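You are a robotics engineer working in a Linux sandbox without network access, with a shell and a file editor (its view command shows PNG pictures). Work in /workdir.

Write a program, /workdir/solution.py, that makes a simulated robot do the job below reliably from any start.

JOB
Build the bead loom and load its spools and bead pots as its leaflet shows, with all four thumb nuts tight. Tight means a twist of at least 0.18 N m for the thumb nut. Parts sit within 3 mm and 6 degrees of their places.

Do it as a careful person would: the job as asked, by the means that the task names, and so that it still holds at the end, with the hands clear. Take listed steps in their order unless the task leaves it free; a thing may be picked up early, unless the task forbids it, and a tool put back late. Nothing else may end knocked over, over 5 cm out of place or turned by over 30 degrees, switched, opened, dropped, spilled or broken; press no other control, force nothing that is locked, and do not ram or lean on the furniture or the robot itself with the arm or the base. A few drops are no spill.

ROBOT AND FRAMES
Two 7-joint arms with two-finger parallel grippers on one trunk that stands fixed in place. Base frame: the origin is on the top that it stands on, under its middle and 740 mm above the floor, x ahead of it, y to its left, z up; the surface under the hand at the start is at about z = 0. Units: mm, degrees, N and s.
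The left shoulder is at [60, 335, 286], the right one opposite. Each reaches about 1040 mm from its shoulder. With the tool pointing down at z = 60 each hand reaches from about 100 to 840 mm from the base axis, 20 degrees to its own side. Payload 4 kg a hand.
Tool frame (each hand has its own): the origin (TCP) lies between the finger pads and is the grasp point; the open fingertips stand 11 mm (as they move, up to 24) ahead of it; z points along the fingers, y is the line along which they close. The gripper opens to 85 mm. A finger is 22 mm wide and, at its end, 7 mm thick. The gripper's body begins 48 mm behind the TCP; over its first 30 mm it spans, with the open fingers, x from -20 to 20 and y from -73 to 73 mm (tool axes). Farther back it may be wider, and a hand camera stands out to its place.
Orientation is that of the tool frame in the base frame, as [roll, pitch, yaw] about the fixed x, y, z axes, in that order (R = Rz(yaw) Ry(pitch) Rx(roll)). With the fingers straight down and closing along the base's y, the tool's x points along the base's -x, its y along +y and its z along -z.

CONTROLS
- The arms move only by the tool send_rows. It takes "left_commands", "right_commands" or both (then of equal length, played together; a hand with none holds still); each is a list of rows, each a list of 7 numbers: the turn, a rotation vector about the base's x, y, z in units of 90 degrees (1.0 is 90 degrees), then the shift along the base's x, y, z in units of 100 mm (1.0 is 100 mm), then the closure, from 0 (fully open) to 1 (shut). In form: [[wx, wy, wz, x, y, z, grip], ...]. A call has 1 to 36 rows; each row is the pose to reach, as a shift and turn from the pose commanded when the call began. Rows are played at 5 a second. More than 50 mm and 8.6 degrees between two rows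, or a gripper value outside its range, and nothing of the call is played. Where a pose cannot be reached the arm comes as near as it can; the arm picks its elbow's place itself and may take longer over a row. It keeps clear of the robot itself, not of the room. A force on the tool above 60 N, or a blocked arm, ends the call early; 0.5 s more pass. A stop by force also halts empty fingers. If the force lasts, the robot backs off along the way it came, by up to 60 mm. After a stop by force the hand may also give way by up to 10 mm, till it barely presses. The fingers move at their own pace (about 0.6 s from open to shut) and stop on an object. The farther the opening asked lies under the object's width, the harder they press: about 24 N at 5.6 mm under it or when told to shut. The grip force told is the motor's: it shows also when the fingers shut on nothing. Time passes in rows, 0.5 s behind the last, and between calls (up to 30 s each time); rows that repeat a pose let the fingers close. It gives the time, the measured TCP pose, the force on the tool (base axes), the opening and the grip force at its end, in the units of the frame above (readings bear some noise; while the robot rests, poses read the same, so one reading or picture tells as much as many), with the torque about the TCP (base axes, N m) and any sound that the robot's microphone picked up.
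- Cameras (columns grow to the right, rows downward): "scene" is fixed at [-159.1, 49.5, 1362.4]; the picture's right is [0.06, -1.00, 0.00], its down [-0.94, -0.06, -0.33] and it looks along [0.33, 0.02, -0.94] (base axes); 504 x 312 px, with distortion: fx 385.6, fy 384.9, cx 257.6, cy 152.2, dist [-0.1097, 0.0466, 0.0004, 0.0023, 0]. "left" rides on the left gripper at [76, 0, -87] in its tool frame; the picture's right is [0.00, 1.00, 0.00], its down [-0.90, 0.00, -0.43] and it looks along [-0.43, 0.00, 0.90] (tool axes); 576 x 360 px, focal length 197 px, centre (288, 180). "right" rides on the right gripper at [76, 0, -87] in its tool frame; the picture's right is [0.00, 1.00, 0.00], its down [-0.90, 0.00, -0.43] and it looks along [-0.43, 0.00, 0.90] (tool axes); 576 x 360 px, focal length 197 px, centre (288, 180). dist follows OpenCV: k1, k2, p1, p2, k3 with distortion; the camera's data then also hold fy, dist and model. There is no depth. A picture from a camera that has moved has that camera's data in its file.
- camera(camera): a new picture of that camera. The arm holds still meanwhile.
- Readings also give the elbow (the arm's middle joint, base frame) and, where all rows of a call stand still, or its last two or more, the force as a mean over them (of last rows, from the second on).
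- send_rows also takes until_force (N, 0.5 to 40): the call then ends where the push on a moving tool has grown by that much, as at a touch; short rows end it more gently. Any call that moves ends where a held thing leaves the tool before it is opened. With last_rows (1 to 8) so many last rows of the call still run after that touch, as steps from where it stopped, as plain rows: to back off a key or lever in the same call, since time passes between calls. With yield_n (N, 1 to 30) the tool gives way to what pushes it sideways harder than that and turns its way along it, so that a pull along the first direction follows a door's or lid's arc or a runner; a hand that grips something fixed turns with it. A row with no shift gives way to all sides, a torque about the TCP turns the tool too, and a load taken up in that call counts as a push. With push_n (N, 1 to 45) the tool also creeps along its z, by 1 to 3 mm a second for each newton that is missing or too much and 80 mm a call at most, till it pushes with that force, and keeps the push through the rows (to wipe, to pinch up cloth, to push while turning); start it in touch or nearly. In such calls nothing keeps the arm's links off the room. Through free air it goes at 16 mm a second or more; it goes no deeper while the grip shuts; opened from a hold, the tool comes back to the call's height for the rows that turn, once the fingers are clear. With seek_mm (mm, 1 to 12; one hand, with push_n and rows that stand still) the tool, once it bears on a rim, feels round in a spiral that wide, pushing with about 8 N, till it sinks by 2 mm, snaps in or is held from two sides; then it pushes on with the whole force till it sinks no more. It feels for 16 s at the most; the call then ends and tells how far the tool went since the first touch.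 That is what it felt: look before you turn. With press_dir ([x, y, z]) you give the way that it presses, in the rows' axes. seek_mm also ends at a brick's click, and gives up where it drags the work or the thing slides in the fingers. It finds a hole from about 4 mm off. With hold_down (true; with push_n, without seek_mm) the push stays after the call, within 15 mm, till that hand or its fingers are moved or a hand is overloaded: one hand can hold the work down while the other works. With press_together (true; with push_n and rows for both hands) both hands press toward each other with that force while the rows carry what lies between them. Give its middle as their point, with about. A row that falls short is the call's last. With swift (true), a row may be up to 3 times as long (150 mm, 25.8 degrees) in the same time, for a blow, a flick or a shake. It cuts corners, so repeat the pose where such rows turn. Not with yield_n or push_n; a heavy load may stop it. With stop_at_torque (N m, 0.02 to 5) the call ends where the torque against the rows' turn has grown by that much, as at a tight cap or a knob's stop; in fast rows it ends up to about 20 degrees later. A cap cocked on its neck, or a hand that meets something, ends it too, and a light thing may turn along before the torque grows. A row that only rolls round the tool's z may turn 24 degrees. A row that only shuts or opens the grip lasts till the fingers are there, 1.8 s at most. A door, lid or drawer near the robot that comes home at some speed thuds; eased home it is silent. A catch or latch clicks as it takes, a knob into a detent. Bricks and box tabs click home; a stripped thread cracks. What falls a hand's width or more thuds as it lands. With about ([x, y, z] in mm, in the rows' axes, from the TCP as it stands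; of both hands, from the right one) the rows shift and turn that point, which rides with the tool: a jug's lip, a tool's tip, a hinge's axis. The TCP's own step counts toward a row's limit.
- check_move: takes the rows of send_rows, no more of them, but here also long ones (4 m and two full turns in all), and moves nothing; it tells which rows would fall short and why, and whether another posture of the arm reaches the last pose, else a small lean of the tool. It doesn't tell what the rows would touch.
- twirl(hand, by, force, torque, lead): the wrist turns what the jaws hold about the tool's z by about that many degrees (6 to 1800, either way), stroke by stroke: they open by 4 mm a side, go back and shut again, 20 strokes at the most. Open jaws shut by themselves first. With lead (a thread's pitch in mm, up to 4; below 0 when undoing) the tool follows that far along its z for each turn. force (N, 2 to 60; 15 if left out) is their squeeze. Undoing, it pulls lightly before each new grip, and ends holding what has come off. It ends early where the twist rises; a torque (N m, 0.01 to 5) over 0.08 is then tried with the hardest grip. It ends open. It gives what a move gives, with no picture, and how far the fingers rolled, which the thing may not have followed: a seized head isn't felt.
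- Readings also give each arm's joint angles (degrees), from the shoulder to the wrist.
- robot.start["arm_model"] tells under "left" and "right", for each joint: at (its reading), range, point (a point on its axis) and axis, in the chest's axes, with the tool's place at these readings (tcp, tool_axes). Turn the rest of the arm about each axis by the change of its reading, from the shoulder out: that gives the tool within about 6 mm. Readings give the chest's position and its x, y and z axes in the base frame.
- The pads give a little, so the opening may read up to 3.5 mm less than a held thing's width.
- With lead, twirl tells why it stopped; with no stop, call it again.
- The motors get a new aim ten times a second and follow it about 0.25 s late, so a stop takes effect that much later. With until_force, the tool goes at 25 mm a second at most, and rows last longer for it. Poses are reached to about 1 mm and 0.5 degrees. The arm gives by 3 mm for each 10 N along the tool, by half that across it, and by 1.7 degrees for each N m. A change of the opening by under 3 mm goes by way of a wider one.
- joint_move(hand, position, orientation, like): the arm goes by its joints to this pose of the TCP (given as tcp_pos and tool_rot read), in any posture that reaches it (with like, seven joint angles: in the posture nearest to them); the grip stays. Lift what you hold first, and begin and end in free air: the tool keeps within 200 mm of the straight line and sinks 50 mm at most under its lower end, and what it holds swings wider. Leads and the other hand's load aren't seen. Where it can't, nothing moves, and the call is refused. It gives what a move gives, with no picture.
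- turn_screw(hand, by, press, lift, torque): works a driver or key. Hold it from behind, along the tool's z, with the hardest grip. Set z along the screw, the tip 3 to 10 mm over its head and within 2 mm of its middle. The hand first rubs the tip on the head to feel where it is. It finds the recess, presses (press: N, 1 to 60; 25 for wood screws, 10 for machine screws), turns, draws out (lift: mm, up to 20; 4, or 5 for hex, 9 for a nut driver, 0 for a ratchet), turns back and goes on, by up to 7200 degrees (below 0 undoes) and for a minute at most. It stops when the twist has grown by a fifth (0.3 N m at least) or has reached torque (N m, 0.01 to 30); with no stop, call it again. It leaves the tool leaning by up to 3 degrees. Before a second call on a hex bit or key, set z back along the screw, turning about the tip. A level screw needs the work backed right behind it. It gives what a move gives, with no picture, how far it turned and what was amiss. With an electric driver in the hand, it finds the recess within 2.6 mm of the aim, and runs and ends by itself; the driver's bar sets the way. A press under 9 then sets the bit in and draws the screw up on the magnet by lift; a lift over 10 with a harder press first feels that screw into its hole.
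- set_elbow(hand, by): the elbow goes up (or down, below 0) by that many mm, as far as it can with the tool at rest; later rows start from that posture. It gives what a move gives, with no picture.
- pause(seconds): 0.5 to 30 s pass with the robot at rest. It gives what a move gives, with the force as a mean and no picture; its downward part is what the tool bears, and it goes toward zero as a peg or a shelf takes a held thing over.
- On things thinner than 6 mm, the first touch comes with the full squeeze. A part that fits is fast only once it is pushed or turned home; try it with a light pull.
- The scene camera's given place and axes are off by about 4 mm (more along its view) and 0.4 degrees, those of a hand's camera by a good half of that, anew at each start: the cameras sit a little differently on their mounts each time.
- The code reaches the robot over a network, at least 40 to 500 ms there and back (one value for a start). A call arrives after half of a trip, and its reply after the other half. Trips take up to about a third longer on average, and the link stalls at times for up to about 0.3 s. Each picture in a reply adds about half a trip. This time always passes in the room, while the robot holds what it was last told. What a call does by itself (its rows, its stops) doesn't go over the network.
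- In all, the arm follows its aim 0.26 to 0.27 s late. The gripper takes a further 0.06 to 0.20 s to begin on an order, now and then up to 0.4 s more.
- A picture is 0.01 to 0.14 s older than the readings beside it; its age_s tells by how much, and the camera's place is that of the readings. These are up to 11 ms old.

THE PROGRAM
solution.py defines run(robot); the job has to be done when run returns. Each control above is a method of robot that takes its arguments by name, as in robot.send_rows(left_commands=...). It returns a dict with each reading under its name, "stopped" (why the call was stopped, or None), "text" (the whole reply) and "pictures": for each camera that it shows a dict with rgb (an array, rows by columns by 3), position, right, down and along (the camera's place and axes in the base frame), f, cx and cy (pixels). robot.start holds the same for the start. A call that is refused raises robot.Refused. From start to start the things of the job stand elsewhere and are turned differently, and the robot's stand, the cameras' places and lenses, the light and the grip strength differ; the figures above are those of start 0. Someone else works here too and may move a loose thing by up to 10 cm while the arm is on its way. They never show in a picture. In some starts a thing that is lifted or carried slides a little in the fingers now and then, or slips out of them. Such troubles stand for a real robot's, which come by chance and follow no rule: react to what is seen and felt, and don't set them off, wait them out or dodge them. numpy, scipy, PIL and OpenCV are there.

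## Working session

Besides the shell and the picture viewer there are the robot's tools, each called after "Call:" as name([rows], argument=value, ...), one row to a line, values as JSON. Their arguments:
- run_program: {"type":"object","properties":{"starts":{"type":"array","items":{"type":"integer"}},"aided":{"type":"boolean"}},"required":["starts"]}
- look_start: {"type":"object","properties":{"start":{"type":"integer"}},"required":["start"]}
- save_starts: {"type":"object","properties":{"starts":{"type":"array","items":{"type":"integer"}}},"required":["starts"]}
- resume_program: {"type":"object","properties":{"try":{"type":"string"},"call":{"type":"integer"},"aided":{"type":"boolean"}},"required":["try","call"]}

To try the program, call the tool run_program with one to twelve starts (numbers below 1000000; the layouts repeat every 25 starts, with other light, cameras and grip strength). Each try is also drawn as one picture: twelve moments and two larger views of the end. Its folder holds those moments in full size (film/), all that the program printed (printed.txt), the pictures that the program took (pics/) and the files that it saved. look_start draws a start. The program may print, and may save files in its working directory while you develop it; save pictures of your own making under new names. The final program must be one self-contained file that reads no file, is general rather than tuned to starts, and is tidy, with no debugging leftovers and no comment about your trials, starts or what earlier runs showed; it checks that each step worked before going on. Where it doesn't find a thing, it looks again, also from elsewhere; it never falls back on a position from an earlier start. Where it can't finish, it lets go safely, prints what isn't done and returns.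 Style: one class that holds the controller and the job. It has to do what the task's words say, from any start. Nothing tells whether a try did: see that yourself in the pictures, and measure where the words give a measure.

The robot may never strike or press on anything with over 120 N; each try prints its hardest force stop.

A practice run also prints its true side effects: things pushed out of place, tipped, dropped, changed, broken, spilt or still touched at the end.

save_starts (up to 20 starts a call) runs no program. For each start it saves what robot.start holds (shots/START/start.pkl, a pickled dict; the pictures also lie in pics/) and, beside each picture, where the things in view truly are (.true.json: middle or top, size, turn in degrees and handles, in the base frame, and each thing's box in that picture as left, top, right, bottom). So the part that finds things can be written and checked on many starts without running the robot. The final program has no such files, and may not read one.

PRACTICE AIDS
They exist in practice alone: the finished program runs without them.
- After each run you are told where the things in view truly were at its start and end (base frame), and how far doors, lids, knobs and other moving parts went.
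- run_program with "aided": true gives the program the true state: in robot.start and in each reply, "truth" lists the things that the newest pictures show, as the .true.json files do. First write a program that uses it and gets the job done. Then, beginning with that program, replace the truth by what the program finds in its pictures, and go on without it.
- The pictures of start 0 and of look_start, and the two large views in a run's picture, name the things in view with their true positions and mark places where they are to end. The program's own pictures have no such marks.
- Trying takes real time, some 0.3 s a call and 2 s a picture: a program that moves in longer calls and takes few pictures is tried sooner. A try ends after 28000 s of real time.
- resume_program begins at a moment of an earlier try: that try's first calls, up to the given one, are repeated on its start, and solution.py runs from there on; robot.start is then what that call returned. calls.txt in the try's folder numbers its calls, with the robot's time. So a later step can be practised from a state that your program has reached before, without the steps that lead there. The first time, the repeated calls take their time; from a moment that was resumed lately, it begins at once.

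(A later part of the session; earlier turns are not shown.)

```bash
cd /workdir && cat src/r_job.py dev/job_tail.py dev/rl.py dev/w6.py dev/tr.sh
```

```text
    # ------------------------------------------------------------ handling parts

    def come_over(self, way):
        """Takes the hand over the way's tool pose. Returns whether it can go down from there."""
        arm = way.arm
        if self.go(arm, way.joints, way.top) and self.can_slide(arm, way.tool):
            return True
        self.failures.append((arm, way.tool))
        return False

    def back_out(self, way, item):
        """Leaves a part that couldn't be taken, and looks at its surroundings anew."""
        self.failures.append((way.arm, way.tool))
        self.rise(way.arm)
        self.search(self.cells_round(middle_of(item), 110))

    def pick_up(self, item, grip, way):
        """Takes hold of a loose part and lifts it. Returns whether the hand has it."""
        arm = way.arm
        if not self.come_over(way):
            return False
        self.set_gap(arm, way.gap)
        if not self.creep(arm, raised(way.tool, max(70 - way.floor, 45))):
            self.back_out(way, item)
            return False
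        seen = judged(item, [self.snap(arm)], self.things)
        held_point = carry(inverse(item.pose) @ way.tool, [grip.held])
        strayed = norm(carry(seen.pose, held_point) - carry(item.pose, held_point))[0]
        if (seen.score < GLIMPSED or strayed > 2) and item.misses < 1:
            item.misses += 1
            self.rise(arm)
            self.search(self.cells_round(middle_of(item), 130 if seen.score < GLIMPSED else 50))
            return False
        item.misses = 0
        if not self.creep(arm, raised(way.tool, 4)):
            self.back_out(way, item)
            return False
        self.settle(arm, raised(way.tool, 4), 0.9)
        self.creep(arm, way.tool)
        self.set_gap(arm, 0)
        if not -4 < self.gap(arm) - grip.width < 2:
            self.set_gap(arm, way.gap)
            self.back_out(way, item)
            return False
        miss = carry(inverse(self.tool(arm)) @ way.tool, [grip.held])[0] - grip.held
        item.grip, item.width = pose(miss * (1, 0, 1)) @ inverse(grip.tool), self.gap(arm)
        arm.held = item
        if not self.creep(arm, raised(arm.aim, 20), force=15) and self.gap(arm) > 2:
            arm.held = None
            self.set_gap(arm, way.gap)
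            self.back_out(way, item)
            return False
        self.rise(arm)
        return self.still_holds(arm)

    def still_holds(self, arm):
        """Whether the hand still has its part. One that has slipped out is looked for."""
        if arm.held and self.gap(arm) < 2:
            item, point = arm.held, self.tool(arm)[:3, 3]
            arm.held = None
            self.forget(item)
            self.rise(arm)
            self.find_again(item.kind, point)
        return arm.held is not None

    def insert(self, arm, place, seat):
        """Lowers the held part into its seat on the base, by sight and by touch. Returns whether it went in.
        A part that has slid in the fingers stops higher, so it counts as in only once it is well past the mouth."""
        item = arm.held

        def tool_at(height):
            return raised(self.base.pose @ seat @ inverse(item.grip), height)

        def height():
            return self.tool(arm)[2, 3] - tool_at(0)[2, 3]

        for _ in range(2):
            self.creep(arm, tool_at(place.depth + 22))
            if not self.still_holds(arm):
                return False
            item.pose = self.tool(arm) @ item.grip
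            self.sight_base([self.snap(arm)], search=False)
            if self.creep(arm, tool_at(place.depth + 18)):
                self.settle(arm, tool_at(place.depth + 18))
                if self.creep(arm, tool_at(place.depth + 2.5), force=4):
                    self.settle(arm, tool_at(place.depth + 2.5))
                    self.creep(arm, tool_at(-3), force=6)
            if height() > place.depth - 3 and self.gap(arm) > 2:
                self.reply = self.robot.send_rows(**self.rows_to(arm, arm.aim, 5), push_n=8, seek_mm=5, press_dir=[0, 0, -1])
                arm.aim = self.tool(arm)
            if 2.5 < height() < place.depth - 3 and self.gap(arm) > 2:
                self.creep(arm, raised(arm.aim, -2 - height()), force=10)
            if height() < place.depth - 3 and self.gap(arm) > 2:
                return True
            self.slide(arm, raised(arm.aim, place.depth + 22 - height()), step=10)
        return False

    def let_go(self, way):
        """Opens the hand and draws it up, first out from under the part if it is there. Returns a view of what it has left."""
        arm = way.arm
        arm.held.pose, arm.held = self.tool(arm) @ arm.held.grip, None
        self.set_gap(arm, way.gap)
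        if abs(arm.aim[2, 1]) > 0.3:
            self.creep(arm, arm.aim @ pose(-25 * Z))
        self.creep(arm, raised(arm.aim, 45), force=10)
        view = self.snap(arm)
        self.rise(arm)
        return view

    def seat_part(self, arm, grip, place):
        """Puts the held part in its place. The hand still holds it if that couldn't be done."""
        item = arm.held
        for _ in range(4):
            way = self.ways_down(self.site(item, self.seat_target(place).poses), grip, [arm]).get(arm.hand)
            if way is None:
                return
            seat, before = inverse(self.base.pose) @ way.tool @ inverse(grip.tool), self.base.pose
            arrived = self.come_over(way)
            if not self.still_holds(arm) or abs(self.gap(arm) - item.width) > 3:
                return
            if arrived:
                item.pose = self.tool(arm) @ item.grip
                if self.sight_base([self.snap(arm)]) and norm(carry(self.base.pose - before, seat[None, :3, 3]))[0] < 8:
                    break
        else:
            return
        if not self.still_holds(arm) or not self.insert(arm, place, self.on_pin(place, seat)):
            self.failures.append((arm, way.tool))
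            self.rise(arm)
            return
        view = self.let_go(way)
        self.sight_base([view], search=False)
        item.pose = self.base.pose @ seat
        seen = judged(item, [view], self.things)
        if seen.score > GLIMPSED and self.sits_in(seen, place):
            item.pose, item.place = seen.pose, place
        else:
            self.search(self.cells_round(middle_of(item), 70))

    def on_pin(self, place, seat):
        """A spool's seat, moved to where its pin was seen to stand."""
        for pin in self.things:
            if pin.kind == 'pin' and pin.place and norm((pin.place.seat - place.seat)[:2, 3]) < 1:
                return pose(0.7 * (inverse(self.base.pose) @ pin.pose - place.seat)[:3, 3] * (1, 1, 0)) @ seat
        return seat

    def sits_in(self, item, place):
        """Whether a part is in this place; a nut may still have to be run down."""
        poses = variants(place.kind, self.base.pose @ place.seat)
        miss = (carry(item.pose, [SHAPES[item.kind].middle]) - carry(poses[0], [SHAPES[item.kind].middle]))[0]
        if item.kind == 'nut' and place.number not in self.tight:
            miss[2] -= np.clip(miss[2], 0, THREAD)
        if SHAPES[item.kind].round:
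            turn = np.degrees(np.arccos(np.clip(poses[:, :3, 2] @ item.pose[:3, 2], -1, 1)))
        else:
            turn = norm(turn_between(poses, item.pose))
        return item.kind == place.kind and norm(miss) < 2.5 and turn.min() < 5.5

    def set_down(self, arm, grip, target=None):
        """Sets the held part down on the table: at the target, or else at any free place."""
        item = arm.held
        item.moves += 1
        for target in [target] * bool(target) + sorted(self.table_targets(item), key=lambda t: t.cost):
            way = self.ways_down(self.site(item, target.poses), grip, [arm]).get(arm.hand)
            arrived = way and self.come_over(way)
            if not self.still_holds(arm):
                return
            if arrived:
                self.creep(arm, raised(way.tool, 4), force=3)
                if not self.reply['stopped']:
                    self.creep(arm, raised(way.tool, -1), force=3)
                if self.still_holds(arm):
                    self.let_go(way)
                    self.search(self.cells_round(middle_of(item), 50))
                return

    def carry_out(self, plan):
        arm = plan.take.arm
        if self.pick_up(plan.item, plan.grip, plan.take):
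            if plan.target.place:
                self.seat_part(arm, plan.grip, plan.target.place)
            if self.still_holds(arm):
                self.set_down(arm, plan.grip, None if plan.target.place else plan.target)

    # ------------------------------------------------------------ the thumb nuts

    def come_round(self, nut):
        """Sets the open fingers round a nut on its stud, the wrist wound back. Returns the way, with how far the wrist can roll."""
        grip = SimpleNamespace(tool=pose((0, 0, 33.6 - THREAD)) @ DOWN, held=np.zeros(3), width=25.7)
        for _ in range(5):
            site, before = self.site(nut, self.seat_target(nut.place).poses), self.base.pose
            for sweep in (285, 200, STROKE + 30):
                ways = self.ways_down(site, grip, self.ready_arms(), [(13, 0, 0, 0)], sweep)
                if ways:
                    break
            else:
                break
            way = min(ways.values(), key=lambda w: w.cost)
            arm, way.sweep = way.arm, sweep
            if not self.come_over(way):
                continue
            self.set_gap(arm, way.gap)
            if self.sight_base([self.snap(arm)]) and norm(carry(self.base.pose - before, nut.place.seat[None, :3, 3]))[0] < 8:
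                way.tool = self.base.pose @ inverse(before) @ way.tool
                if self.creep(arm, way.tool):
                    self.settle(arm, way.tool)
                    return way
                self.failures.append((arm, way.tool))
                self.rise(arm)
        return None

    def spin_wrist(self, arm, angle):
        """Rolls the hand clockwise by its last joint alone, so that the arm and the fingers' middle stay still."""
        return self.swing(arm, self.joints(arm) + angle * arm.clockwise * np.eye(7)[6], arm.aim @ spin(angle))

    def run_down(self, way, stud):
        """Spins a nut most of the way down its stud, held so lightly that the fingers slip if it binds.
        Returns whether all went well."""
        arm = way.arm
        while self.turned[stud] < RUN_DOWN:
            self.set_gap(arm, LIGHT_GRIP)
            angle = min(way.sweep, RUN_DOWN - self.turned[stud])
            self.turned[stud] += angle
            if self.gap(arm) < LIGHT_GRIP + 0.7 or not self.spin_wrist(arm, angle):
                return False
            if abs(self.reply[arm.hand + '_wrist_torque'][2]) > TWIST / 2:
                self.turned[stud] = RUN_DOWN
            self.set_gap(arm, way.gap)
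            if not self.spin_wrist(arm, -angle):
                return False
        return True

    def draw_tight(self, way, stud):
        """Turns a nut on in short strokes until the twist stays at what counts as tight. Returns whether it does."""
        arm, stops = way.arm, 0
        for _ in range(12):
            self.reply = self.robot.twirl(hand=arm.hand, by=STROKE, force=15, torque=TWIST)
            arm.aim, rolled, stopped = self.tool(arm), self.reply['fingers rolled'], self.reply['stopped'] or ''
            self.turned[stud] += rolled
            stops = stops + 1 if 'twist' in stopped else 0
            if stops > 1 and rolled < 30:
                return True
            arm.closure = float(1 - way.gap / 85)
            if (stopped and not stops) or not self.slide(arm, way.tool):
                break
            self.settle(arm, way.tool, 1.2)
        return False

    def tighten(self, nut):
        way, stud = self.come_round(nut), nut.place.number
        if way:
            if self.run_down(way, stud) and self.draw_tight(way, stud):
                self.tight.add(stud)
            self.set_gap(way.arm, way.gap)
            self.creep(way.arm, raised(way.arm.aim, 20), force=10)
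            self.rise(way.arm)
            nut.pose = self.base.pose @ raised(nut.place.seat, max(THREAD - self.turned[stud] / 340, 0))
        if stud not in self.tight:
            self.inspect([nut.place])

    # ------------------------------------------------------------ the job

    def open_places(self, step):
        """The step's places that are still empty. A part that is found sitting in one counts as put there."""
        for place in step:
            for item in self.loose():
                if self.empty([place]) and self.sits_in(item, place):
                    item.place = place
        return self.empty(step)

    def slack_nuts(self):
        return [t for t in self.things if t.kind == 'nut' and t.place and t.place.number not in self.tight]

    def inspect(self, places):
        """Looks at the parts in these places from several sides, and more closely at any that seems out of place.
        Returns whether all are in place."""
        items = [t for t in self.things if any(t.place is place for place in places)]
        tops = np.array([cloud_of(t)[np.argmax(cloud_of(t)[:, 2])] for t in items])
        views = self.look_over(tops, 3, self.ready_arms(), most=5)
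        self.sight_base(views, search=False)
        for item in items:
            seen = judged(item, views, self.things, LEVEL)
            if seen.seen > 30 and not (seen.score > GLIMPSED and self.sits_in(seen, item.place)):
                if item.kind == 'nut':
                    self.tight.discard(item.place.number)
                item.place = None
                self.search(self.cells_round(middle_of(item), 70))
        return not self.open_places(places) and not self.slack_nuts()

    def do_step(self, step):
        """Fills the places of one of the leaflet's steps. Returns whether all are filled, and the nuts on them tight."""
        for _ in range(8 + 5 * len(step)):
            places = self.open_places(step)
            if any(arm.held for arm in self.arms.values()):
                break
            if self.slack_nuts():
                self.tighten(self.slack_nuts()[0])
            elif not places:
                if self.inspect(step):
                    return True
            elif plan := self.plan(places):
                self.carry_out(plan)
            elif not any(self.find_again(kind, middle_of(self.base)) for kind in {place.kind for place in places}):
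                break
        return False

    def build(self):
        """Does the job as far as it can be done, and returns what is left."""
        if not self.find_room() or not self.find_kit():
            return ["the loom's base wasn't found"]
        self.views = []
        all(self.do_step(step) for step in STEPS)
        return ([f'a {place.kind} is not in its place' for step in STEPS for place in self.open_places(step)]
                + ['a thumb nut is not tight' for _ in self.slack_nuts()])
< truncated lines 316-331 >
...=200)
    log, lines, t0 = [], [], time.time(); OPT = json.load(open('/workdir/dev/opt.json')); VERBOSE = OPT.get('verbose'); drops = list(OPT.get('drop', [])); globals().update(OPT.get('set', {}))
    R = lambda v, n=1: np.round(np.asarray(v, float), n).tolist()
    PLACES = [p for step in STEPS for p in step]
    def say(*a):
        lines.append(f"{b.reply['clock']:.0f} " + ' '.join(str(x) for x in a)); open('trace.txt', 'a').write(lines[-1] + '\n')
    def desc(t): return f"{t.kind}{R(middle_of(t),0)}t{tilt_from(SHAPES[t.kind].rests[0], t.pose):.0f}"
    def state():
        return dict(clock=b.reply['clock'], corner=b.corner, leaflets=b.leaflets, clutter=b.clutter, arm_model=start['arm_model'], turned=b.turned, tight=b.tight, reply={k: v for k, v in b.reply.items() if k not in ('pictures', 'truth')},
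                    things=[dict(vars(t), place=[p is t.place for p in PLACES].index(True) if t.place else None) for t in b.things], failures=[(a.hand, t) for a, t in b.failures],
                    arms={h: {k: getattr(a, k) for k in ('mount', 'tint', 'calibrated', 'parked', 'closure', 'aim')} for h, a in b.arms.items()})
    class B(LoomBuilder):
        def snap(self, arm):
            o = self.robot.camera(camera=arm.hand); p = dict(o['pictures'][arm.hand]); view = self.make_view(arm, p)
            p['rgb'] = cv2.imencode('.png', p['rgb'])[1]
            pickle.dump(dict(hand=arm.hand, pic=p, why=traceback.extract_stack()[-2].name, clock=self.reply['clock'], mount=arm.mount, tint=arm.tint, corner=self.corner, arm_model=start['arm_model'],
                            last={k: v for k, v in self.reply.items() if k not in ('pictures', 'truth', 'text')}, truth=o.get('truth'),
                            things=[dict(kind=t.kind, pose=t.pose, seated=bool(t.place), held=t is arm.held, grip=getattr(t, 'grip', None)) for t in self.things]), open('views.pkl', 'ab'))
            log.append(0); view.n = len(log) - 1
            if arm.held and o.get('truth'):
                m = middle_of(thing(arm.held.kind, view.tool @ arm.held.grip)); d = min((np.array(t['centre']) - m for t in o['truth']), key=norm)
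                if 2.5 < norm(d) < 30: say('  TRUE SLIDE', view.n, R(d))
            return view
        def find_room(self): return True if saved else super().find_room()
        def find_kit(self):
            if saved: return True
            r = super().find_kit(); say('kit', r, self.corner, len(self.views), dict(self.lacking()), [a.hand for a in self.ready_arms()], f'cpu {time.process_time():.0f} wall {time.time()-t0:.0f}'); return r
        def plan(self, places):
            pickle.dump(state(), open('states.pkl', 'ab'))
            t = time.process_time(); p = super().plan(places); tl = lambda T: np.degrees(np.arccos(min(1, -T[2, 2])))
            say('PLAN', places[0].kind + ' NONE' if p is None else f"{desc(p.item)} {p.take.arm.hand} c{p.cost:.0f}=g{p.grip.cost}+{p.take.cost:.0f}+{p.put.cost:.0f} t{tl(p.take.tool):.0f}/{tl(p.put.tool):.0f} gap{p.take.gap:.0f} {'seat' + str(R(p.target.place.seat[:2,3],0)) if p.target.place else 'STAGE'}", f'{time.process_time()-t:.0f}s w{time.time()-t0:.0f}'); return p
        def slide(self, arm, target, step=25.0, **g):
            r = super().slide(arm, target, step, **g); who = [f.name for f in traceback.extract_stack()[-4:-1] if f.name not in ('creep', 'slide')][-1]; miss = (self.tool(arm) - target)[:3, 3]
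            if not r and not (who == 'insert' and 1 < miss[2] < 4.2 and 'changed' in (self.reply['stopped'] or '')): say('  slide', who, (self.reply['stopped'] or '').split(': ', 1)[-1][:30], 'miss', R(miss), 'F', self.reply[arm.hand + '_wrist_force'], 'gap', self.gap(arm))
            return r
        def travel(self, arm, joints, target=None):
            r = super().travel(arm, joints, target)
            if not r: say('  TRAVEL FAILED', arm.hand, R(self.joints(arm), 0), R(joints, 0), (self.reply['stopped'] or '')[:80], 'way', self.find_way(arm, joints) is not None)
            return r
        def can_slide(self, arm, target):
            r = super().can_slide(arm, target)
            if not r: say('  CANNOT SLIDE', self.robot.check_move(**self.rows_to(arm, target, 25))['text'][:200])
            return r
        def pick_up(self, item, grip, way):
            r = super().pick_up(item, grip, way)
            if not r: say('  PICK FAILED')
            elif item.kind.split()[-1] in drops:
                drops.remove(item.kind.split()[-1]); say('  TEST DROP'); self.set_gap(way.arm, min(self.gap(way.arm) + 14, 85)); self.set_gap(way.arm, 0); return self.still_holds(way.arm)
            return r
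        def still_holds(self, arm):
            if arm.held and self.gap(arm) < 2: say('  DROPPED', arm.held.kind, 'at', R(self.tool(arm)[:3, 3], 0), 'had gap', arm.held.width, 'in', traceback.extract_stack()[-2].name)
            return super().still_holds(arm)
        def sight_base(self, views, search=True):
            p = self.base.pose; r = super().sight_base(views, search)
            if (search and not r) or norm((self.base.pose - p)[:3, 3]) > 1.2: say('  base', r, R((self.base.pose - p)[:2, 3]), R(turn_between(p, self.base.pose)[2], 2))
            return r
        def search(self, cells, *a, **k):
            before = {id(t): (t, desc(t), middle_of(t)) for t in self.things}; n = len(log); r = super().search(cells, *a, **k); after = {id(t): (t, desc(t)) for t in self.things}
            say('  SEARCH', R(cells.mean(0)[:2], 0) if len(cells) else None, len(cells), f'views {n}-{len(log)-1}', 'gone', [d for i, (t, d, _) in before.items() if i not in after], 'new', [d + f' {t.score:.2f}' for i, (t, d) in after.items() if i not in before],
                'moved', [before[i][1] + '>' + d for i, (t, d) in after.items() if i in before and norm(before[i][2] - middle_of(t)) > 1.5 and not t.place and t is not self.base]); return r
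        def insert(self, arm, place, seat):
            r = super().insert(arm, place, seat)
            if not r: say('  INSERT FAILED')
            return r
        def spin_wrist(self, arm, angle):
            h = arm.hand; c, g, f = self.reply['clock'], self.gap(arm), self.reply[h + '_grasp_force']; r = super().spin_wrist(arm, angle)
            if not r or VERBOSE or (angle > 0 and (self.rolls % 6 == 0 or abs(self.reply[h + '_wrist_torque'][2]) > 0.04)): say('  spin', h, R(angle, 0), r, f"{self.reply['clock'] - c:.1f}s", (self.reply['stopped'] or '')[:90], R(self.tool(arm)[:3, 3]), R(self.joints(arm), 0), 'F', self.reply[h + '_wrist_force'], 'T', self.reply[h + '_wrist_torque'][2], 'gap', g, self.gap(arm), 'grip', f, self.reply[h + '_grasp_force'])
            self.rolls += angle > 0
            return r
        def tighten(self, nut):
            pickle.dump(state(), open('states.pkl', 'ab')); self.rolls = 0
            n = nut.place.number
            if OPT.get('skip_nuts'): self.tight.add(n); return
            super().tighten(nut); say('  tight' if n in self.tight else '  NOT TIGHT', self.turned[n])
        def inspect(self, places):
            if OPT.get('skip_nuts') and places[0].kind == 'nut': return True
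            n = len(log); r = super().inspect(places); say('  INSPECT' if r else '  INSPECT FAILED', places[0].kind, f'views {n}-{len(log)-1}'); return r
    plain_judged = judged
    def traced(item, views, *a, **k):
        r = plain_judged(item, views, *a, **k); who = traceback.extract_stack()[-2].name
        if who in ('pick_up', 'seat_part', 'inspect') or (who == 'sight_base' and r.score < 0.4 and r.seen > 150):
            d = middle_of(r) - middle_of(item)
            if r.score < 0.5 or norm(d) > 1.3 or who != 'pick_up': say('  seen', who, getattr(views[0], 'n', None), f'{r.score:.2f}={r.support:.2f}x{r.colour:.2f} n{r.seen}', R(d if who == 'inspect' else d[:2]), R(turn_between(item.pose, r.pose)[2]))
        return r
    globals()['judged'] = traced
    saved, start = None, robot.start
    if start['clock'] > 1:
        f, states = open(open('/workdir/dev/resume.txt').read().strip() + '/states.pkl', 'rb'), []
        while f.peek(): states.append(pickle.load(f))
        saved = min(states, key=lambda s: abs(s['clock'] - start['clock'])); start = {**saved['reply'], **start, 'arm_model': saved['arm_model']}
    class Spy:
        def __getattr__(s, name): return start if name == 'start' else getattr(robot, name)
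        def twirl(s, **k):
            o = robot.twirl(**k); h = k['hand']; say('  twirl', k['by'], o['fingers rolled'], o['strokes'], (o['stopped'] or '')[:40], 'to', o[h + '_tcp_pos'], R(o[h + '_joint angles'], 0), 'from q7', R(b.reply[h + '_joint angles'][6], 0)); return o
        def joint_move(s, **k):
            try: return robot.joint_move(**k)
            except robot.Refused as e: say('  REFUSED', str(e)[:300], R(k['position'], 0), R(k['like'], 0)); raise
        def send_rows(s, **k):
            o = robot.send_rows(**k)
            if 'seek_mm' in k: say('  SEEK', (o['stopped'] or '')[:100], [l[-30:] for l in o['text'].split('\n') if 'first touch' in l])
            return o
    b = B(Spy())
    if saved:
        b.corner, b.leaflets, b.clutter = saved['corner'], saved['leaflets'], saved['clutter']
        b.things = [SimpleNamespace(**dict(t, place=None if t['place'] is None else PLACES[t['place']])) for t in saved['things']]; b.base = b.things[0]
        for h, a in b.arms.items(): vars(a).update(saved['arms'][h])
        b.turned, b.tight = (saved['turned'], saved['tight']) if 'tight' in saved else (Counter({t.place.number: t.turned for t in b.things if t.kind == 'nut' and t.place}), {t.place.number for t in b.things if t.kind == 'nut' and t.place and t.tight})
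        say('resumed', saved['clock'])
    try:
        if 'steps' in OPT: globals()['STEPS_DONE'] = STEPS[:OPT['steps']]; b.do_step = lambda step, f=b.do_step: any(step is s for s in STEPS_DONE) and f(step)
        if OPT.get('go_on'): b.do_step = lambda step, f=b.do_step: f(step) or say('STEP FAILED', step[0].kind) or not any(a.held for a in b.arms.values())
        left = b.build()
        b.finish()
        print('LEFT', left); say('LEFT', left)
    except Exception:
        print(traceback.format_exc()[-900:]); say(traceback.format_exc())
    pickle.dump(state(), open('states.pkl', 'ab'))
    print(f'cpu {time.process_time():.0f} wall {time.time()-t0:.0f} rss {resource.getrusage(0).ru_maxrss//1024}', dict(Counter(w for l in lines for w in ('TRAVEL FAILED', 'PICK FAILED', 'INSERT FAILED', 'SEARCH', 'STAGE', 'SEEK', 'TRUE SLIDE', 'DROPPED', 'CANNOT') if w in l)))
exec(open('/workdir/dev/load.py').read())
PLACES=[p for s in STEPS for p in s]
def pickles(path):
    f=open(path,'rb'); o=[]
    while f.peek(): o.append(pickle.load(f))
    return o
def run_log(name):
    log=pickles(f'/workdir/runs/{name}/views.pkl')
    st=dict(log[0]['last'],arm_model=log[0]['arm_model'])
    b=LoomBuilder(SimpleNamespace(start=st)); b.log=log; b.states=pickles(f'/workdir/runs/{name}/states.pkl')
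    return b
def at_state(b,clock):
    s=min(b.states,key=lambda s:abs(s['clock']-clock))
    b.corner,b.leaflets,b.clutter,b.reply=s['corner'],s['leaflets'],s['clutter'],s['reply']
    b.things=[SimpleNamespace(**{**vars(thing(t['kind'],t['pose'])),**t,'place':None if t['place'] is None else PLACES[t['place']]}) for t in s['things']]; b.base=b.things[0]
    for h,a in b.arms.items(): vars(a).update(s['arms'][h])
    b.failures=[]; b.tight=s.get('tight') or {t.place.number for t in b.things if t.kind=='nut' and t.place and getattr(t,'tight',0)}
    return s
def view_of(b,n):
    l=b.log[n]; a=b.arms[l['hand']]; a.mount=l['mount']; a.tint=l['tint']; a.calibrated=not np.allclose(a.mount,MOUNT); b.corner=l['corner']; b.reply=l['last']
    p=dict(l['pic']); p['rgb']=cv2.imdecode(p['rgb'],1); v=b.make_view(a,p); v.raw=p['rgb']; v.n=n; v.why=l['why']; v.truth=l['truth']; v.things=[]; v.held=None
    for t in l['things']:
        i=thing(t['kind'],t['pose']); i.grip=t['grip']; i.seated=t['seated']; v.things.append(i)
        if t['held']: v.held=i; i.pose=v.tool@i.grip
    return v
def truth_of(v,item):
    c=[t for t in v.truth or [] if KIND.get(t['name'])==item.kind]
    return min(c,key=lambda t:norm(np.array(t['centre'])-middle_of(item))) if c else None
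def label(im,s):
    cv2.putText(im,s,(3,12),0,0.42,(0,255,255),1); return im
def top_view(b,mid,r=150,s=3,extra=()):
    im=np.full((2*r*s,2*r*s,3),40,'u1'); P=np.vstack([np.c_[cloud_of(t),np.full(len(cloud_of(t)),i)] for i,t in enumerate(b.things+b.leaflets)])
    rng=np.random.default_rng(1); col=rng.integers(90,255,(len(b.things)+len(b.leaflets),3))
    px=lambda p:(int((mid[1]-p[1]+r)*s),int((mid[0]-p[0]+r)*s))
    for x,y,z,rad in b.stand: cv2.circle(im,px((x,y)),int(rad*s),(90,90,90),1)
    for p in P[np.argsort(P[:,2])]: cv2.circle(im,px(p),2,(col[int(p[3])]*min(0.5+p[2]/100,1)).tolist(),-1)
    for p in extra: cv2.circle(im,px(p),1,(0,0,255),-1)
    w=b.corner+WALLS; cv2.line(im,px((w[0],-2000)),px((w[0],2000)),(255,255,255)); cv2.line(im,px((-2000,w[1])),px((2000,w[1])),(255,255,255))
    return im
exec(open('/workdir/dev/rl.py').read())
tl=lambda T: np.degrees(np.arccos(min(1,-T[2,2])))
def play(b,step,n=6):
    o=[]
    for _ in range(n):
        places=b.open_places(step)
        if not places: return True,o
        t1=time.process_time(); p=b.plan(places); t1=time.process_time()-t1
        if p is None: o.append(f'NONE {t1:.0f}s'); return False,o
        k=p.item.kind; up=SHAPES[k].rests[0]; a=min(tilt_from(up,p.item.pose@f) for f in SHAPES[k].flips)
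        p.item.pose=p.put.tool@inverse(p.grip.tool); p.item.moves+=1
        c=min(tilt_from(up,p.item.pose@f) for f in SHAPES[k].flips)
        o.append(f"{k} {a:.0f}>{'seat' if p.target.place else round(c)} {p.take.arm.hand[0]} c{p.cost:.0f}=g{p.grip.cost}+{p.take.cost:.0f}+{p.put.cost:.0f} t{tl(p.take.tool):.0f}/{tl(p.put.tool):.0f} {t1:.0f}s")
        if p.target.place: p.item.place=p.target.place
        else:
            rest,v=min(product(SHAPES[k].rests,variants(k,p.item.pose)),key=lambda rv:tilt_from(*rv)); turn=v[:3,:3]@rest[:3,:3].T
            p.item.pose=pose(middle_of(p.item)*(1,1,0),(0,0,np.degrees(np.arctan2(turn[1,0]-turn[0,1],turn[0,0]+turn[1,1]))))@rest
        p.take.arm.parked=False; b.other(p.take.arm).parked=True; b.reply=dict(b.reply); b.reply[p.take.arm.hand+'_joint angles']=p.put.joints
    return not b.open_places(step),o
if __name__=='__main__':
  for name,clock,step in (('022_start4',460,0),('022_start7',1450,4),('022_start7',1766,5)):
    b=run_log(name); at_state(b,clock); print(name,*play(b,STEPS[step]),flush=True)
#!/bin/bash
# compact trace: hides routine lines
grep -v "seen seat_part\|seen inspect\|left the tool\|TEST DROP\| INSPECT [a-z]" runs/$1/trace.txt | sed 's/\.0\([],]\)/\1/g; s/the force on the tool changed/touch/; s/ gone \[\]//; s/ new \[\]//; s/ moved \[\]//; s/, /,/g; s/ w[0-9]*$//; s/stopped in row 2 (.* hand): //; s/; the commanded pos//' | grep -v "PLAN .*t0 .* c[0-6]=.*seat" | cut -c1-${2:-170}
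```

```bash
cd /workdir && cat src/d_view.py src/e_fit.py src/f_find.py
```

```text
# ---------------------------------------------------------------- pictures

FOCAL = 196.6
SIZE = np.array([576, 360])


def project(camera, points):
    """Pixels and depths of points in a hand camera."""
    local = (points - camera[:3, 3]) @ camera[:3, :3]
    return FOCAL * local[..., :2] / np.maximum(local[..., 2:], 1e-3) + (SIZE - 1) / 2, local[..., 2]


def pixel_rays(camera, pixels):
    """The rays through pixels, scaled to unit depth."""
    return np.c_[(pixels - (SIZE - 1) / 2) / FOCAL, np.ones(len(pixels))] @ camera[:3, :3].T


def hand_screen(mount, gap, margin):
    """For each pixel, the depth at which the camera's own hand hides the view."""
    rays = pixel_rays(mount, grid(np.arange(0.5, SIZE[1], 2), np.arange(0.5, SIZE[0], 2))[:, ::-1])
    depth = np.full(len(rays), 1e4)
    for low, high in [*hand_boxes(gap, gap)[:5], ((-20, 0, -100), (20, 80 * gap / 85, -30))]:
        for side in (1, -1):
            solid = box(low, high, 'black')
            solid.centre[1] *= side
            depth = np.minimum(depth, ray_entry(solid, mount[:3, 3], rays))
    depth = cv2.resize(depth.reshape(SIZE[::-1] // 2).astype(np.float32), SIZE, interpolation=cv2.INTER_NEAREST)
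    return cv2.erode(depth, np.ones((2 * margin + 1, 2 * margin + 1)))


def screened(screen, camera, occluders):
    """The screen with these balls painted in."""
    screen = screen.copy()
    pixels, depth = project(camera, occluders[:, :3])
    for (u, v), d, radius in zip(pixels, depth, occluders[:, 3]):
        if d > radius and abs(u) < 2000 and abs(v) < 2000:
            disc = cv2.circle(np.full_like(screen, 1e4), (int(u), int(v)), int(FOCAL * radius / d), float(d), -1)
            np.minimum(screen, disc, out=screen)
    return screen


def sample(image, pixels, nearest=False):
    """The image's values at any array of pixels."""
    flat = pixels.reshape(-1, 2).astype(np.float32)
    count = len(flat)
    flat = np.resize(flat, (count // 256 + 1, 256, 2))
    values = cv2.remap(image, flat, None, cv2.INTER_NEAREST if nearest else cv2.INTER_LINEAR)
    return values.reshape((-1,) + image.shape[2:])[:count].reshape(pixels.shape[:-1] + image.shape[2:])


def sharpened(rgb):
    """The picture, sharpened till its edges are about as steep as a good camera's."""
    def steepness(image):
        slope = np.hypot(*np.gradient(image.mean(2)))
        return np.sort(slope, None)[-3000:].mean()

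    rgb = rgb.astype(np.float32)
    detail, soft = rgb - cv2.GaussianBlur(rgb, (0, 0), 1.0), steepness(cv2.GaussianBlur(rgb, (0, 0), 1.5))
    amounts = [0, 1, 2, 3.5]
    amount = np.interp(2.3 * soft, [steepness(rgb + k * detail) for k in amounts], amounts)
    return np.maximum(rgb + np.float32(amount) * detail, 0)


def light_at(view, pixels):
    """The logarithm of the picture's values, in which a shadow changes no colour."""
    return np.log(sample(view.rgb, pixels) + 10)


def sighted(view, points):
    """Pixels and depths of points, and which of them are in the picture and clear of the robot."""
    pixels, depth = project(view.camera, points)
    framed = (np.abs(pixels - (SIZE - 1) / 2) < SIZE / 2 - 4).all(-1) & (depth > 30)
    return pixels, depth, framed & (depth < sample(view.screen, pixels, nearest=True))


def find_mat(views):
    """The green mat's far left corner: the mat is cooler in colour than the wood all round it."""
    step, band = 2, 5
    xs, ys = np.arange(0, 760, step), np.arange(-400, 1100, step)
    points = grid(xs, ys, [0]).reshape(len(xs), len(ys), 3)
    contrast, weight = np.zeros((2, 2, len(xs), len(ys)), np.float32)
    for view in views:
        pixels, depth, clear = sighted(view, points)
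        warmth = light_at(view, pixels) @ (1, 0, -1)
        for axis in (0, 1):
            smooth = ndimage.uniform_filter1d(warmth, band, axis)
            good = ndimage.minimum_filter1d(clear & (depth < 750), 2 * band + 1, axis) * (300 / np.maximum(depth, 200)) ** 2
            contrast[axis] += good * np.clip(np.roll(smooth, -3, axis) - np.roll(smooth, 3, axis), -0.5, 0.5)
            weight[axis] += good
    rise = contrast / (weight + 0.05)
    deep, wide = (int(length / step) for length in MAT)
    across = ndimage.uniform_filter1d(rise[0], wide, 1, mode='constant', origin=(wide - 1) // 2) * wide
    along = ndimage.uniform_filter1d(rise[1], deep, 0, mode='constant', origin=(deep - 1) // 2) * deep
    score = (across - np.roll(across, deep, 0) + 2 * along - np.roll(along, wide, 1)) * (ys > 360) * (xs > MAT[0])[:, None]
    i, j = np.unravel_index(score.argmax(), score.shape)
    return np.array([xs[i], ys[j]], float) if min(across[i, j], along[i, j]) > 10 else None


# ---------------------------------------------------------------- fitting models to pictures

LYING = np.array([4, 4, 1e-3, 1e-3, 1e-3, 8])       # how far a fit may shift and turn a thing, along x, y and z
LEVEL = np.array([4, 4, 4, 1e-3, 1e-3, 8])
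LOOSE = np.array([4, 4, 4, 10, 10, 10])


def thing(kind, where):
    return SimpleNamespace(kind=kind, pose=where, place=None, moves=0, misses=0)


def middle_of(item):
    return carry(item.pose, [SHAPES[item.kind].middle])[0]


def cloud_of(item):
    return carry(item.pose, SHAPES[item.kind].cloud)


def variants(kind, where):
    """All poses in which a thing looks as it does in this one; a round thing's in steps, from one with y level."""
    model, turns = SHAPES[kind], [np.eye(4)]
    if model.round:
        level = np.degrees(np.arctan2(where[2, 1], where[2, 0])) if abs(where[2, 2]) < 0.999 else 0
        turns = [spin(level + angle) for angle in range(0, 360, 15)]
    return np.array([where @ turn @ flip for turn in turns for flip in model.flips])


def depth_of(item, eye, rays, shrink=0.0):
    """Where rays from the eye enter each of the thing's solids."""
    turn = item.pose[:3, :3]
    return np.array([ray_entry(s, (eye - item.pose[:3, 3]) @ turn, rays @ turn, shrink) for s in SHAPES[item.kind].solids])


def hidden_by(items, eye, points, shrink):
    hidden, rays = np.zeros(len(points), bool), points - eye
    for item in items:
        offset = middle_of(item) - eye
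        near = norm(np.cross(rays, offset)) < SHAPES[item.kind].radius * norm(rays)
        if near.any():
            hidden[near] |= depth_of(item, eye, rays[near], shrink).min(0) < 1
    return hidden


def outline(item, eye):
    """Points on the thing's edges and on its round parts' sides as seen from the eye, with their tangents."""
    model = SHAPES[item.kind]
    points, along = [model.edge_points], [model.edge_along]
    local = (eye - item.pose[:3, 3]) @ item.pose[:3, :3]
    for s in model.solids:
        offset = (local - s.centre)[:2]
        if s.round and norm(offset) > s.half[0]:
            angle, z = grid(np.arctan2(*offset[::-1]) + np.arccos(s.half[0] / norm(offset)) * np.array([-1, 1]),
                            span(1 - s.half[2], s.half[2] - 1, model.step) if s.half[2] > 2 else []).T
            points.append(s.centre + np.c_[s.half[0] * np.cos(angle), s.half[0] * np.sin(angle), z])
            along.append(np.tile(Z, (len(z), 1)))
    points, along = carry(item.pose, np.vstack(points)), np.vstack(along) @ item.pose[:3, :3].T
    shown = ~hidden_by([item], eye, points, 0.15)
    return points[shown], along[shown]


def match_edges(item, view, others, reach):
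    """Looks across the thing's outline for the picture's edges, up to reach pixels away."""
    eye = view.camera[:3, 3]
    points, along = outline(item, eye)
    pixels, depth, clear = sighted(view, points)
    tangent = project(view.camera, points + 0.1 * along)[0] - pixels
    scale = norm(tangent) / 0.1
    clear &= scale * depth > 0.3 * FOCAL
    clear[clear] = ~hidden_by(others, eye, points[clear], -1.0)
    if clear.sum() < 4:
        return None
    points, pixels, depth, tangent = points[clear], pixels[clear], depth[clear], tangent[clear] / scale[clear, None] * 10
    normal = tangent[:, ::-1] * (1, -1)
    steps = np.arange(-reach - 1, reach + 1.1, 0.5)
    across = pixels[:, None] + steps[:, None] * normal[:, None]
    profile = sum(sample(view.rgb, across + k * tangent[:, None]) for k in (-1, 0, 1)) / 3
    slope = norm((profile[:, 2:] - profile[:, :-2]) / (profile.mean(1, keepdims=True) + 10))
    steps, before, here, after = steps[2:-2], slope[:, :-2], slope[:, 1:-1], slope[:, 2:]
    appeal = ((here > before) & (here >= after)) * here / (here + 0.15) * np.exp(-(steps / reach) ** 2)
    best = np.arange(len(points)), appeal.argmax(1)
    a, b, c = before[best], here[best], after[best]
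    offset = steps[best[1]] + np.clip(0.25 * (a - c) / np.minimum(a - 2 * b + c, -1e-6), -0.5, 0.5)
    strength = np.clip((b - 0.03) / 0.12, 0, 1) * (appeal[best] > 0)
    pull = np.c_[FOCAL * normal, -((pixels - (SIZE - 1) / 2) * normal).sum(1)] / depth[:, None] @ view.camera[:3, :3].T
    return SimpleNamespace(view=view, points=points, pull=pull, offset=offset, strength=strength)


def best_views(item, views, count):
    """The views that show most of the thing from nearest."""
    cloud = SHAPES[item.kind].cloud
    cloud = carry(item.pose, cloud[::len(cloud) // 40 + 1])
    worth = [np.mean(sighted(view, cloud)[2] / norm(cloud - view.camera[:3, 3])) for view in views]
    return [views[i] for i in np.argsort(worth)[::-1][:count] if worth[i] > max(worth) / 4]


def lever(matches, frame):
    """How each edge's offset changes as the points shift and turn about a frame's axes."""
    turning = np.radians(np.cross(matches.points - frame[:3, 3], matches.pull))
    return np.c_[matches.pull @ frame[:3, :3], turning @ frame[:3, :3]]


def robust_step(levers, offsets, strengths, spread, strayed, reach):
    """The step that best brings edges onto their matches, held back by the spread expected of the whole fit."""
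    step = np.zeros(len(spread))
    for width in (0.6 * reach, 0.4 * reach, 0.25 * reach):
        weight = strengths / (1 + ((offsets - levers @ step) / width) ** 2) ** 2
        normal = levers.T * weight @ levers + np.diag(2 / spread ** 2)
        step = np.linalg.solve(normal, levers.T @ (weight * offsets) - 2 * strayed / spread ** 2)
    return step


def fit(item, views, others=(), spread=LYING, reaches=(4, 3, 2, 1.5, 1.5)):
    """The thing, moved till its outline lies on the pictures' edges.
    Its support is the share of the outline that then does."""
    item, strayed = thing(item.kind, item.pose), np.zeros(6)
    item.support = item.seen = 0.0
    for reach in reaches:
        found = [m for m in (match_edges(item, view, others, reach) for view in views) if m]
        if not found:
            break
        frame = pose(middle_of(item))
        levers = np.vstack([lever(m, frame) for m in found])
        offsets, strengths = np.hstack([m.offset for m in found]), np.hstack([m.strength for m in found])
        step = robust_step(levers, offsets, strengths, spread, strayed, reach)
        strayed += step
        item.pose = frame @ pose(step[:3], step[3:]) @ inverse(frame) @ item.pose
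        item.support = np.mean(strengths * np.exp(-((offsets - levers @ step) / 0.8) ** 2))
        item.seen = len(offsets)
    return item


def fit_mounts(items, views, others=(), reaches=(6, 4, 3, 2, 1.5, 1.5)):
    """Finds how the cameras really sit on the hands, together with the poses of things that lie on the table."""
    arms = list({view.arm.hand: view.arm for view in views}.values())
    spread = np.r_[np.tile([2.5, 2.5, 5, 0.25, 0.25, 0.25], len(arms)), np.tile(LYING, len(items))]
    for reach in reaches:
        frames = [pose(middle_of(item)) for item in items]
        levers, offsets, strengths = [], [], []
        for i, item in enumerate(items):
            for m in (match_edges(item, view, [o for o in others if o is not item], reach)
                      for view in best_views(item, views, len(views))):
                if m:
                    rows = np.zeros((len(m.offset), len(arms) + len(items), 6))
                    rows[:, [arm is m.view.arm for arm in arms].index(True)] = -lever(m, m.view.camera)
                    rows[:, len(arms) + i] = lever(m, frames[i])
                    levers.append(rows.reshape(len(rows), -1))
                    offsets.append(m.offset)
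                    strengths.append(m.strength / 4)
        strayed = np.zeros((len(arms) + len(items), 6))
        for k, arm in enumerate(arms):
            error = inverse(MOUNT) @ arm.mount
            strayed[k] = np.r_[error[:3, 3], turn_between(np.eye(4), error)]
        steps = robust_step(np.vstack(levers), np.hstack(offsets), np.hstack(strengths), spread, strayed.ravel(), reach)
        steps = [pose(step[:3], step[3:]) for step in steps.reshape(-1, 6)]
        for arm, step in zip(arms, steps):
            arm.mount = arm.mount @ step
        for item, frame, step in zip(items, frames, steps[len(arms):]):
            item.pose = frame @ step @ inverse(frame) @ item.pose
        for view in views:
            view.camera = view.tool @ view.arm.mount


# ---------------------------------------------------------------- finding things

CELL, LAYER = 2.5, 4.0
SURE, LIKELY = 0.52, 0.42       # scores at which a thing counts as found
GLIMPSED = 0.3                  # and at which one picture confirms a known thing
TONES = np.array([[1 / 3, 1, 0], [1 / 3, -1, 1], [1 / 3, 0, -1]], np.float32)


def mat_tint(views, corner, otherwise):
    """The green mat's colour in these views, which all other colours are told from."""
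    cells = grid(corner[0] - span(8, MAT[0] - 8, 10), corner[1] - span(8, MAT[1] - 8, 10), [0])
    tones = [np.zeros((0, 3))]
    for view in views:
        pixels, _, clear = sighted(view, cells)
        tones.append(light_at(view, pixels)[clear] @ TONES)
    tones = np.vstack(tones)
    tones = tones[(np.abs(tones[:, 1] + 0.04) < 0.11) & (tones[:, 0] > 3.8)]
    return np.median(tones, 0) if len(tones) > 100 else otherwise


def likeness(view, light, stuff):
    """How much these pixel values look like the stuff, from 0 to 1."""
    mean, spread = np.array(COLOURS[stuff], np.float32)
    apart = light @ (TONES / spread) - ((view.arm.tint + mean) / spread).astype(np.float32)
    return 1 / (1 + (np.einsum('...k,...k', apart, apart) / 5) ** 2)


class TableMaps:
    """What the views agree on in level layers over a stretch of the table: edges and colours."""

    def __init__(self, views, low, high):
        self.views = views
        self.xs, self.ys = np.arange(low[0], high[0], CELL), np.arange(low[1], high[1], CELL)
        self.smooth = [np.log(cv2.GaussianBlur(view.rgb, (0, 0), 0.7) + 10) for view in views]
        self.layers = {}

    def layer(self, level):
        if level not in self.layers:
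            cells = grid(self.xs, self.ys, [level * LAYER]).astype(np.float32)
            sums, total = np.zeros((2 + len(COLOURS), len(cells)), np.float32), np.zeros(len(cells), np.float32)
            for view, light in zip(self.views, self.smooth):
                distance = norm(cells - view.camera[:3, 3].astype(np.float32))
                shown = np.flatnonzero(distance < 520)
                shown = shown[sighted(view, cells[shown])[2]]
                if len(shown):
                    around = cells[shown] + 1.5 * np.array([X, -X, Y, -Y])[:, None]
                    values = sample(light, project(view.camera, around)[0])
                    dx, dy = values[0] - values[1], values[2] - values[3]
                    xx, yy, xy = (np.einsum('nk,nk->n', a, b) for a, b in ((dx, dx), (dy, dy), (dx, dy)))
                    weight = (250 / np.maximum(distance[shown], 200)) ** 3
                    edges = [(xx - yy) / (xx + yy + 0.03), 2 * xy / (xx + yy + 0.03)]
                    mean = values.mean(0)
                    sums[:, shown] += weight * np.array(edges + [likeness(view, mean, stuff) for stuff in COLOURS])
                    total[shown] += weight
            maps = (sums / (total + 0.1)).reshape(-1, len(self.xs), len(self.ys))
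            self.layers[level] = dict(zip(['along y', 'aslant', *COLOURS], maps))
        return self.layers[level]

    def weighted_sum(self, name, points, weights):
        """The sum of a map's values at the points, for every shift of the points from cell to cell."""
        total = np.zeros((len(self.xs), len(self.ys)), np.float32)
        rows, columns = total.shape
        for (i, j, level), weight in zip(np.round(points / (CELL, CELL, LAYER)).astype(int), weights):
            if abs(i) < rows and abs(j) < columns:
                source = self.layer(max(level, 0))[name][max(i, 0):rows + min(i, 0), max(j, 0):columns + min(j, 0)]
                total[max(-i, 0):rows + min(-i, 0), max(-j, 0):columns + min(-j, 0)] += np.float32(weight) * source
        return total

    def likely_poses(self, kind, rest, count):
        """The places and headings at which a thing lying in this way matches the maps best."""
        item, above = thing(kind, rest), np.array([0.1, 0.1, 400])
        points, along = outline(item, above)
        level = np.flatnonzero(np.abs(along[:, 2]) < 0.7)
        level = level[np.linspace(0, len(level) - 1, min(len(level), 60)).astype(int)]
        points, heading = points[level], np.arctan2(along[level, 1], along[level, 0])
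        patches = {stuff: spots[::len(spots) // 8 + 1] for stuff, spots in top_patches(item).items()}
        if SHAPES[kind].round and abs(rest[2, 2]) > 0.99:
            yaws = [0]
        else:
            yaws = span(0, 360, np.degrees(4 / SHAPES[kind].radius))[:-1]
            if any(np.allclose(rest @ flip, spin(180) @ rest, atol=0.1) for flip in SHAPES[kind].flips):
                yaws = yaws[yaws < 180]
        best, best_yaw = np.zeros((2, len(self.xs), len(self.ys)), np.float32)
        for yaw in yaws:
            turned, double = carry(spin(yaw), points), 2 * (heading + np.radians(yaw))
            edges = (self.weighted_sum('along y', turned, -np.cos(double) / len(points))
                     + self.weighted_sum('aslant', turned, -np.sin(double) / len(points)))
            colour = sum(self.weighted_sum(stuff, carry(spin(yaw), spots), np.full(len(spots), 1 / len(spots)))
                         for stuff, spots in patches.items()) / len(patches)
            score = colour * (edges + 0.1)
            best_yaw[score > best] = yaw
            best = np.maximum(best, score)
        i, j = np.nonzero((best == ndimage.maximum_filter(best, 7)) & (best > 0.04))
        order = np.argsort(-best[i, j])[:count]
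        return [(best[a, b], pose((self.xs[a], self.ys[b], 0), (0, 0, best_yaw[a, b])) @ rest) for a, b in zip(i[order], j[order])]

    def odd_spots(self):
        """Places where something lies that is neither a mat nor wood."""
        layer = self.layer(1)
        seen = sum(layer[stuff] for stuff in COLOURS)
        plain = layer['mat'] + layer['grey mat'] + layer['wood']
        i, j = np.nonzero(ndimage.binary_opening(plain < 0.2 * seen, np.ones((2, 2))))
        return np.c_[self.xs[i], self.ys[j]]


def top_patches(item):
    """For each stuff, points just under the thing's surface where it shows from above."""
    model = SHAPES[item.kind]
    cloud = cloud_of(item)
    step = max(model.radius / 30, 1)
    spots = grid(*(span(cloud[:, k].min(), cloud[:, k].max(), step) for k in (0, 1)), [0])
    eye = np.array([0.1, 0.1, 1e4])
    depth = depth_of(item, eye, spots - eye, 1.5)
    spots[:, 2] = eye[2] * (1 - depth.min(0))
    stuffs = np.array([s.stuff for s in model.solids])[depth.argmin(0)]
    shown = np.isfinite(spots[:, 2])
    return {stuff: spots[shown & (stuffs == stuff)] for stuff in set(stuffs[shown])
            if np.sum(shown & (stuffs == stuff)) > 0.03 * shown.sum()}


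def colour_match(item, views, others):
    """How well the thing's colours agree with the pictures, from 0 to 1."""
    model = SHAPES[item.kind]
    cloud = cloud_of(item)
    stuffs = np.array([s.stuff for s in model.solids])
    found = {}
    for view in views:
        eye, pixels = view.camera[:3, 3], project(view.camera, cloud)[0].clip(0, SIZE)
        step = max(np.sqrt(np.ptp(pixels, axis=0).prod() / 900), 1)
        rays = pixel_rays(view.camera, grid(*(span(pixels[:, k].min(), pixels[:, k].max(), step) for k in (0, 1))))
        depth = depth_of(item, eye, rays, 0.8)
        hit = np.isfinite(depth.min(0))
        points, solid = eye + rays[hit] * depth.min(0)[hit, None], depth.argmin(0)[hit]
        pixels, _, clear = sighted(view, points)
        clear &= ~hidden_by(others, eye, points, -1.0)
        for stuff in set(stuffs[solid[clear]]):
            light = light_at(view, pixels[clear & (stuffs[solid] == stuff)])
            found.setdefault(stuff, []).extend(likeness(view, light, stuff))
    share = np.sqrt([len(values) for values in found.values()])
    return float(np.prod([np.mean(values) + 0.02 for values in found.values()] ** (share / share.sum()))) if found else 0.0


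def judged(item, views, others, spread=LYING, **options):
    """The thing fitted to its best views, with a score from 0 to 1 for being there."""
    views = best_views(item, views, 6)
    others = [o for o in others if o is not item]
    item = fit(item, views, others, spread, **options)
    item.colour = colour_match(item, views, others) if item.seen else 0.0
    item.score = item.support * np.sqrt(item.colour)
    return item


def overlap(a, b):
    """Whether two things take up the same room."""
    if norm(middle_of(a) - middle_of(b)) > SHAPES[a.kind].radius + SHAPES[b.kind].radius:
        return False
    return any(inside(SHAPES[q.kind].solids, carry(inverse(q.pose) @ p.pose, SHAPES[p.kind].core)).mean() > 0.2
               for p, q in ((a, b), (b, a)))


def tilt_from(rest, where):
    """The angle between the sides that are up in two poses of a thing."""
    return np.degrees(np.arccos(np.clip(rest[2, :3] @ where[2, :3], -1, 1)))


def resting(item):
    """The thing laid flat on the table, the rack or the base if it nearly lies so, else None."""
    model = SHAPES[item.kind]
    for rest, variant in product(model.rests, variants(item.kind, item.pose)):
        if tilt_from(rest, variant) < 11:
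            turn = variant[:3, :3] @ rest[:3, :3].T
            where = spin(np.degrees(np.arctan2(turn[1, 0] - turn[0, 1], turn[0, 0] + turn[1, 1]))) @ rest
            shift = middle_of(item) - carry(where, [model.middle])[0]
            for floor in (0, 14, 18):
                if abs(shift[2] - floor) < 3.5:
                    return thing(item.kind, pose((shift[0], shift[1], floor)) @ where)
    return None


def settled(item, views, others):
    """The thing fitted in the way that it lies: flat on something, or else leaning."""
    starts = [item]
    if SHAPES[item.kind].round and len(SHAPES[item.kind].flips) == 1:
        widest = max(SHAPES[item.kind].solids, key=lambda s: s.half[0] ** 2 * min(s.half[2], 10))
        starts.append(thing(item.kind, item.pose @ pose(2 * widest.centre, (0, 180, 0))))
    found = [judged(resting(item) or item, views, others)]
    for start in starts:
        leaning = judged(start, views, others, LOOSE)
        flat = resting(leaning)
        leaning.score -= (0.12 if flat else 0.04) + max(-1.5 - cloud_of(leaning)[:, 2].min(), 0) / 20
        found += [leaning, judged(flat, views, others)] if flat else [leaning]
    return max(found, key=lambda t: t.score)


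def all_rests(kind):
    """The ways in which a thing may lie or lean, on the table or on something low."""
    return [raised(rest, lift) for rest in SHAPES[kind].rests + SHAPES[kind].leans for lift in (0, 8, 16)]


def proposals(maps, kind, rests, known):
    """Things of this kind that the maps suggest, the likeliest first."""
    poses = sorted((p for rest in rests for p in maps.likely_poses(kind, rest, 40)), key=lambda p: -p[0])
    items = (thing(kind, where) for _, where in poses)
    return (t for t in items if not any(overlap(t, other) for other in known))


def find_things(maps, wanted, known, guesses=()):
    """Looks in the maps for the wanted number of each kind; first as they usually lie, then in any way
    and where they are guessed to be."""
    found = []

    def choose(candidates, least):
        for item in sorted(candidates, key=lambda t: -t.score):
            lacking = wanted[item.kind] - sum(t.kind == item.kind for t in found)
            if item.score > least and lacking > 0 and not any(overlap(item, t) for t in known + found):
                found.append(item)

    def propose(kind, rests, count):
        return islice(proposals(maps, kind, rests, known + found), count)

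    for kind in sorted(+wanted, key=lambda k: -SHAPES[k].radius):
        candidates = [judged(t, maps.views, known + found) for t in propose(kind, SHAPES[kind].rests[:1], wanted[kind] + 6)]
        choose([settled(t, maps.views, known + found) for t in candidates if t.score > 0.4], SURE)
    candidates = []
    for kind, count in (wanted - Counter(t.kind for t in found)).items():
        candidates += [settled(t, maps.views, known + found)
                       for t in [*propose(kind, all_rests(kind), 30 * count), *(t for t in guesses if t.kind == kind)]]
    choose(candidates, LIKELY)
    return found
```

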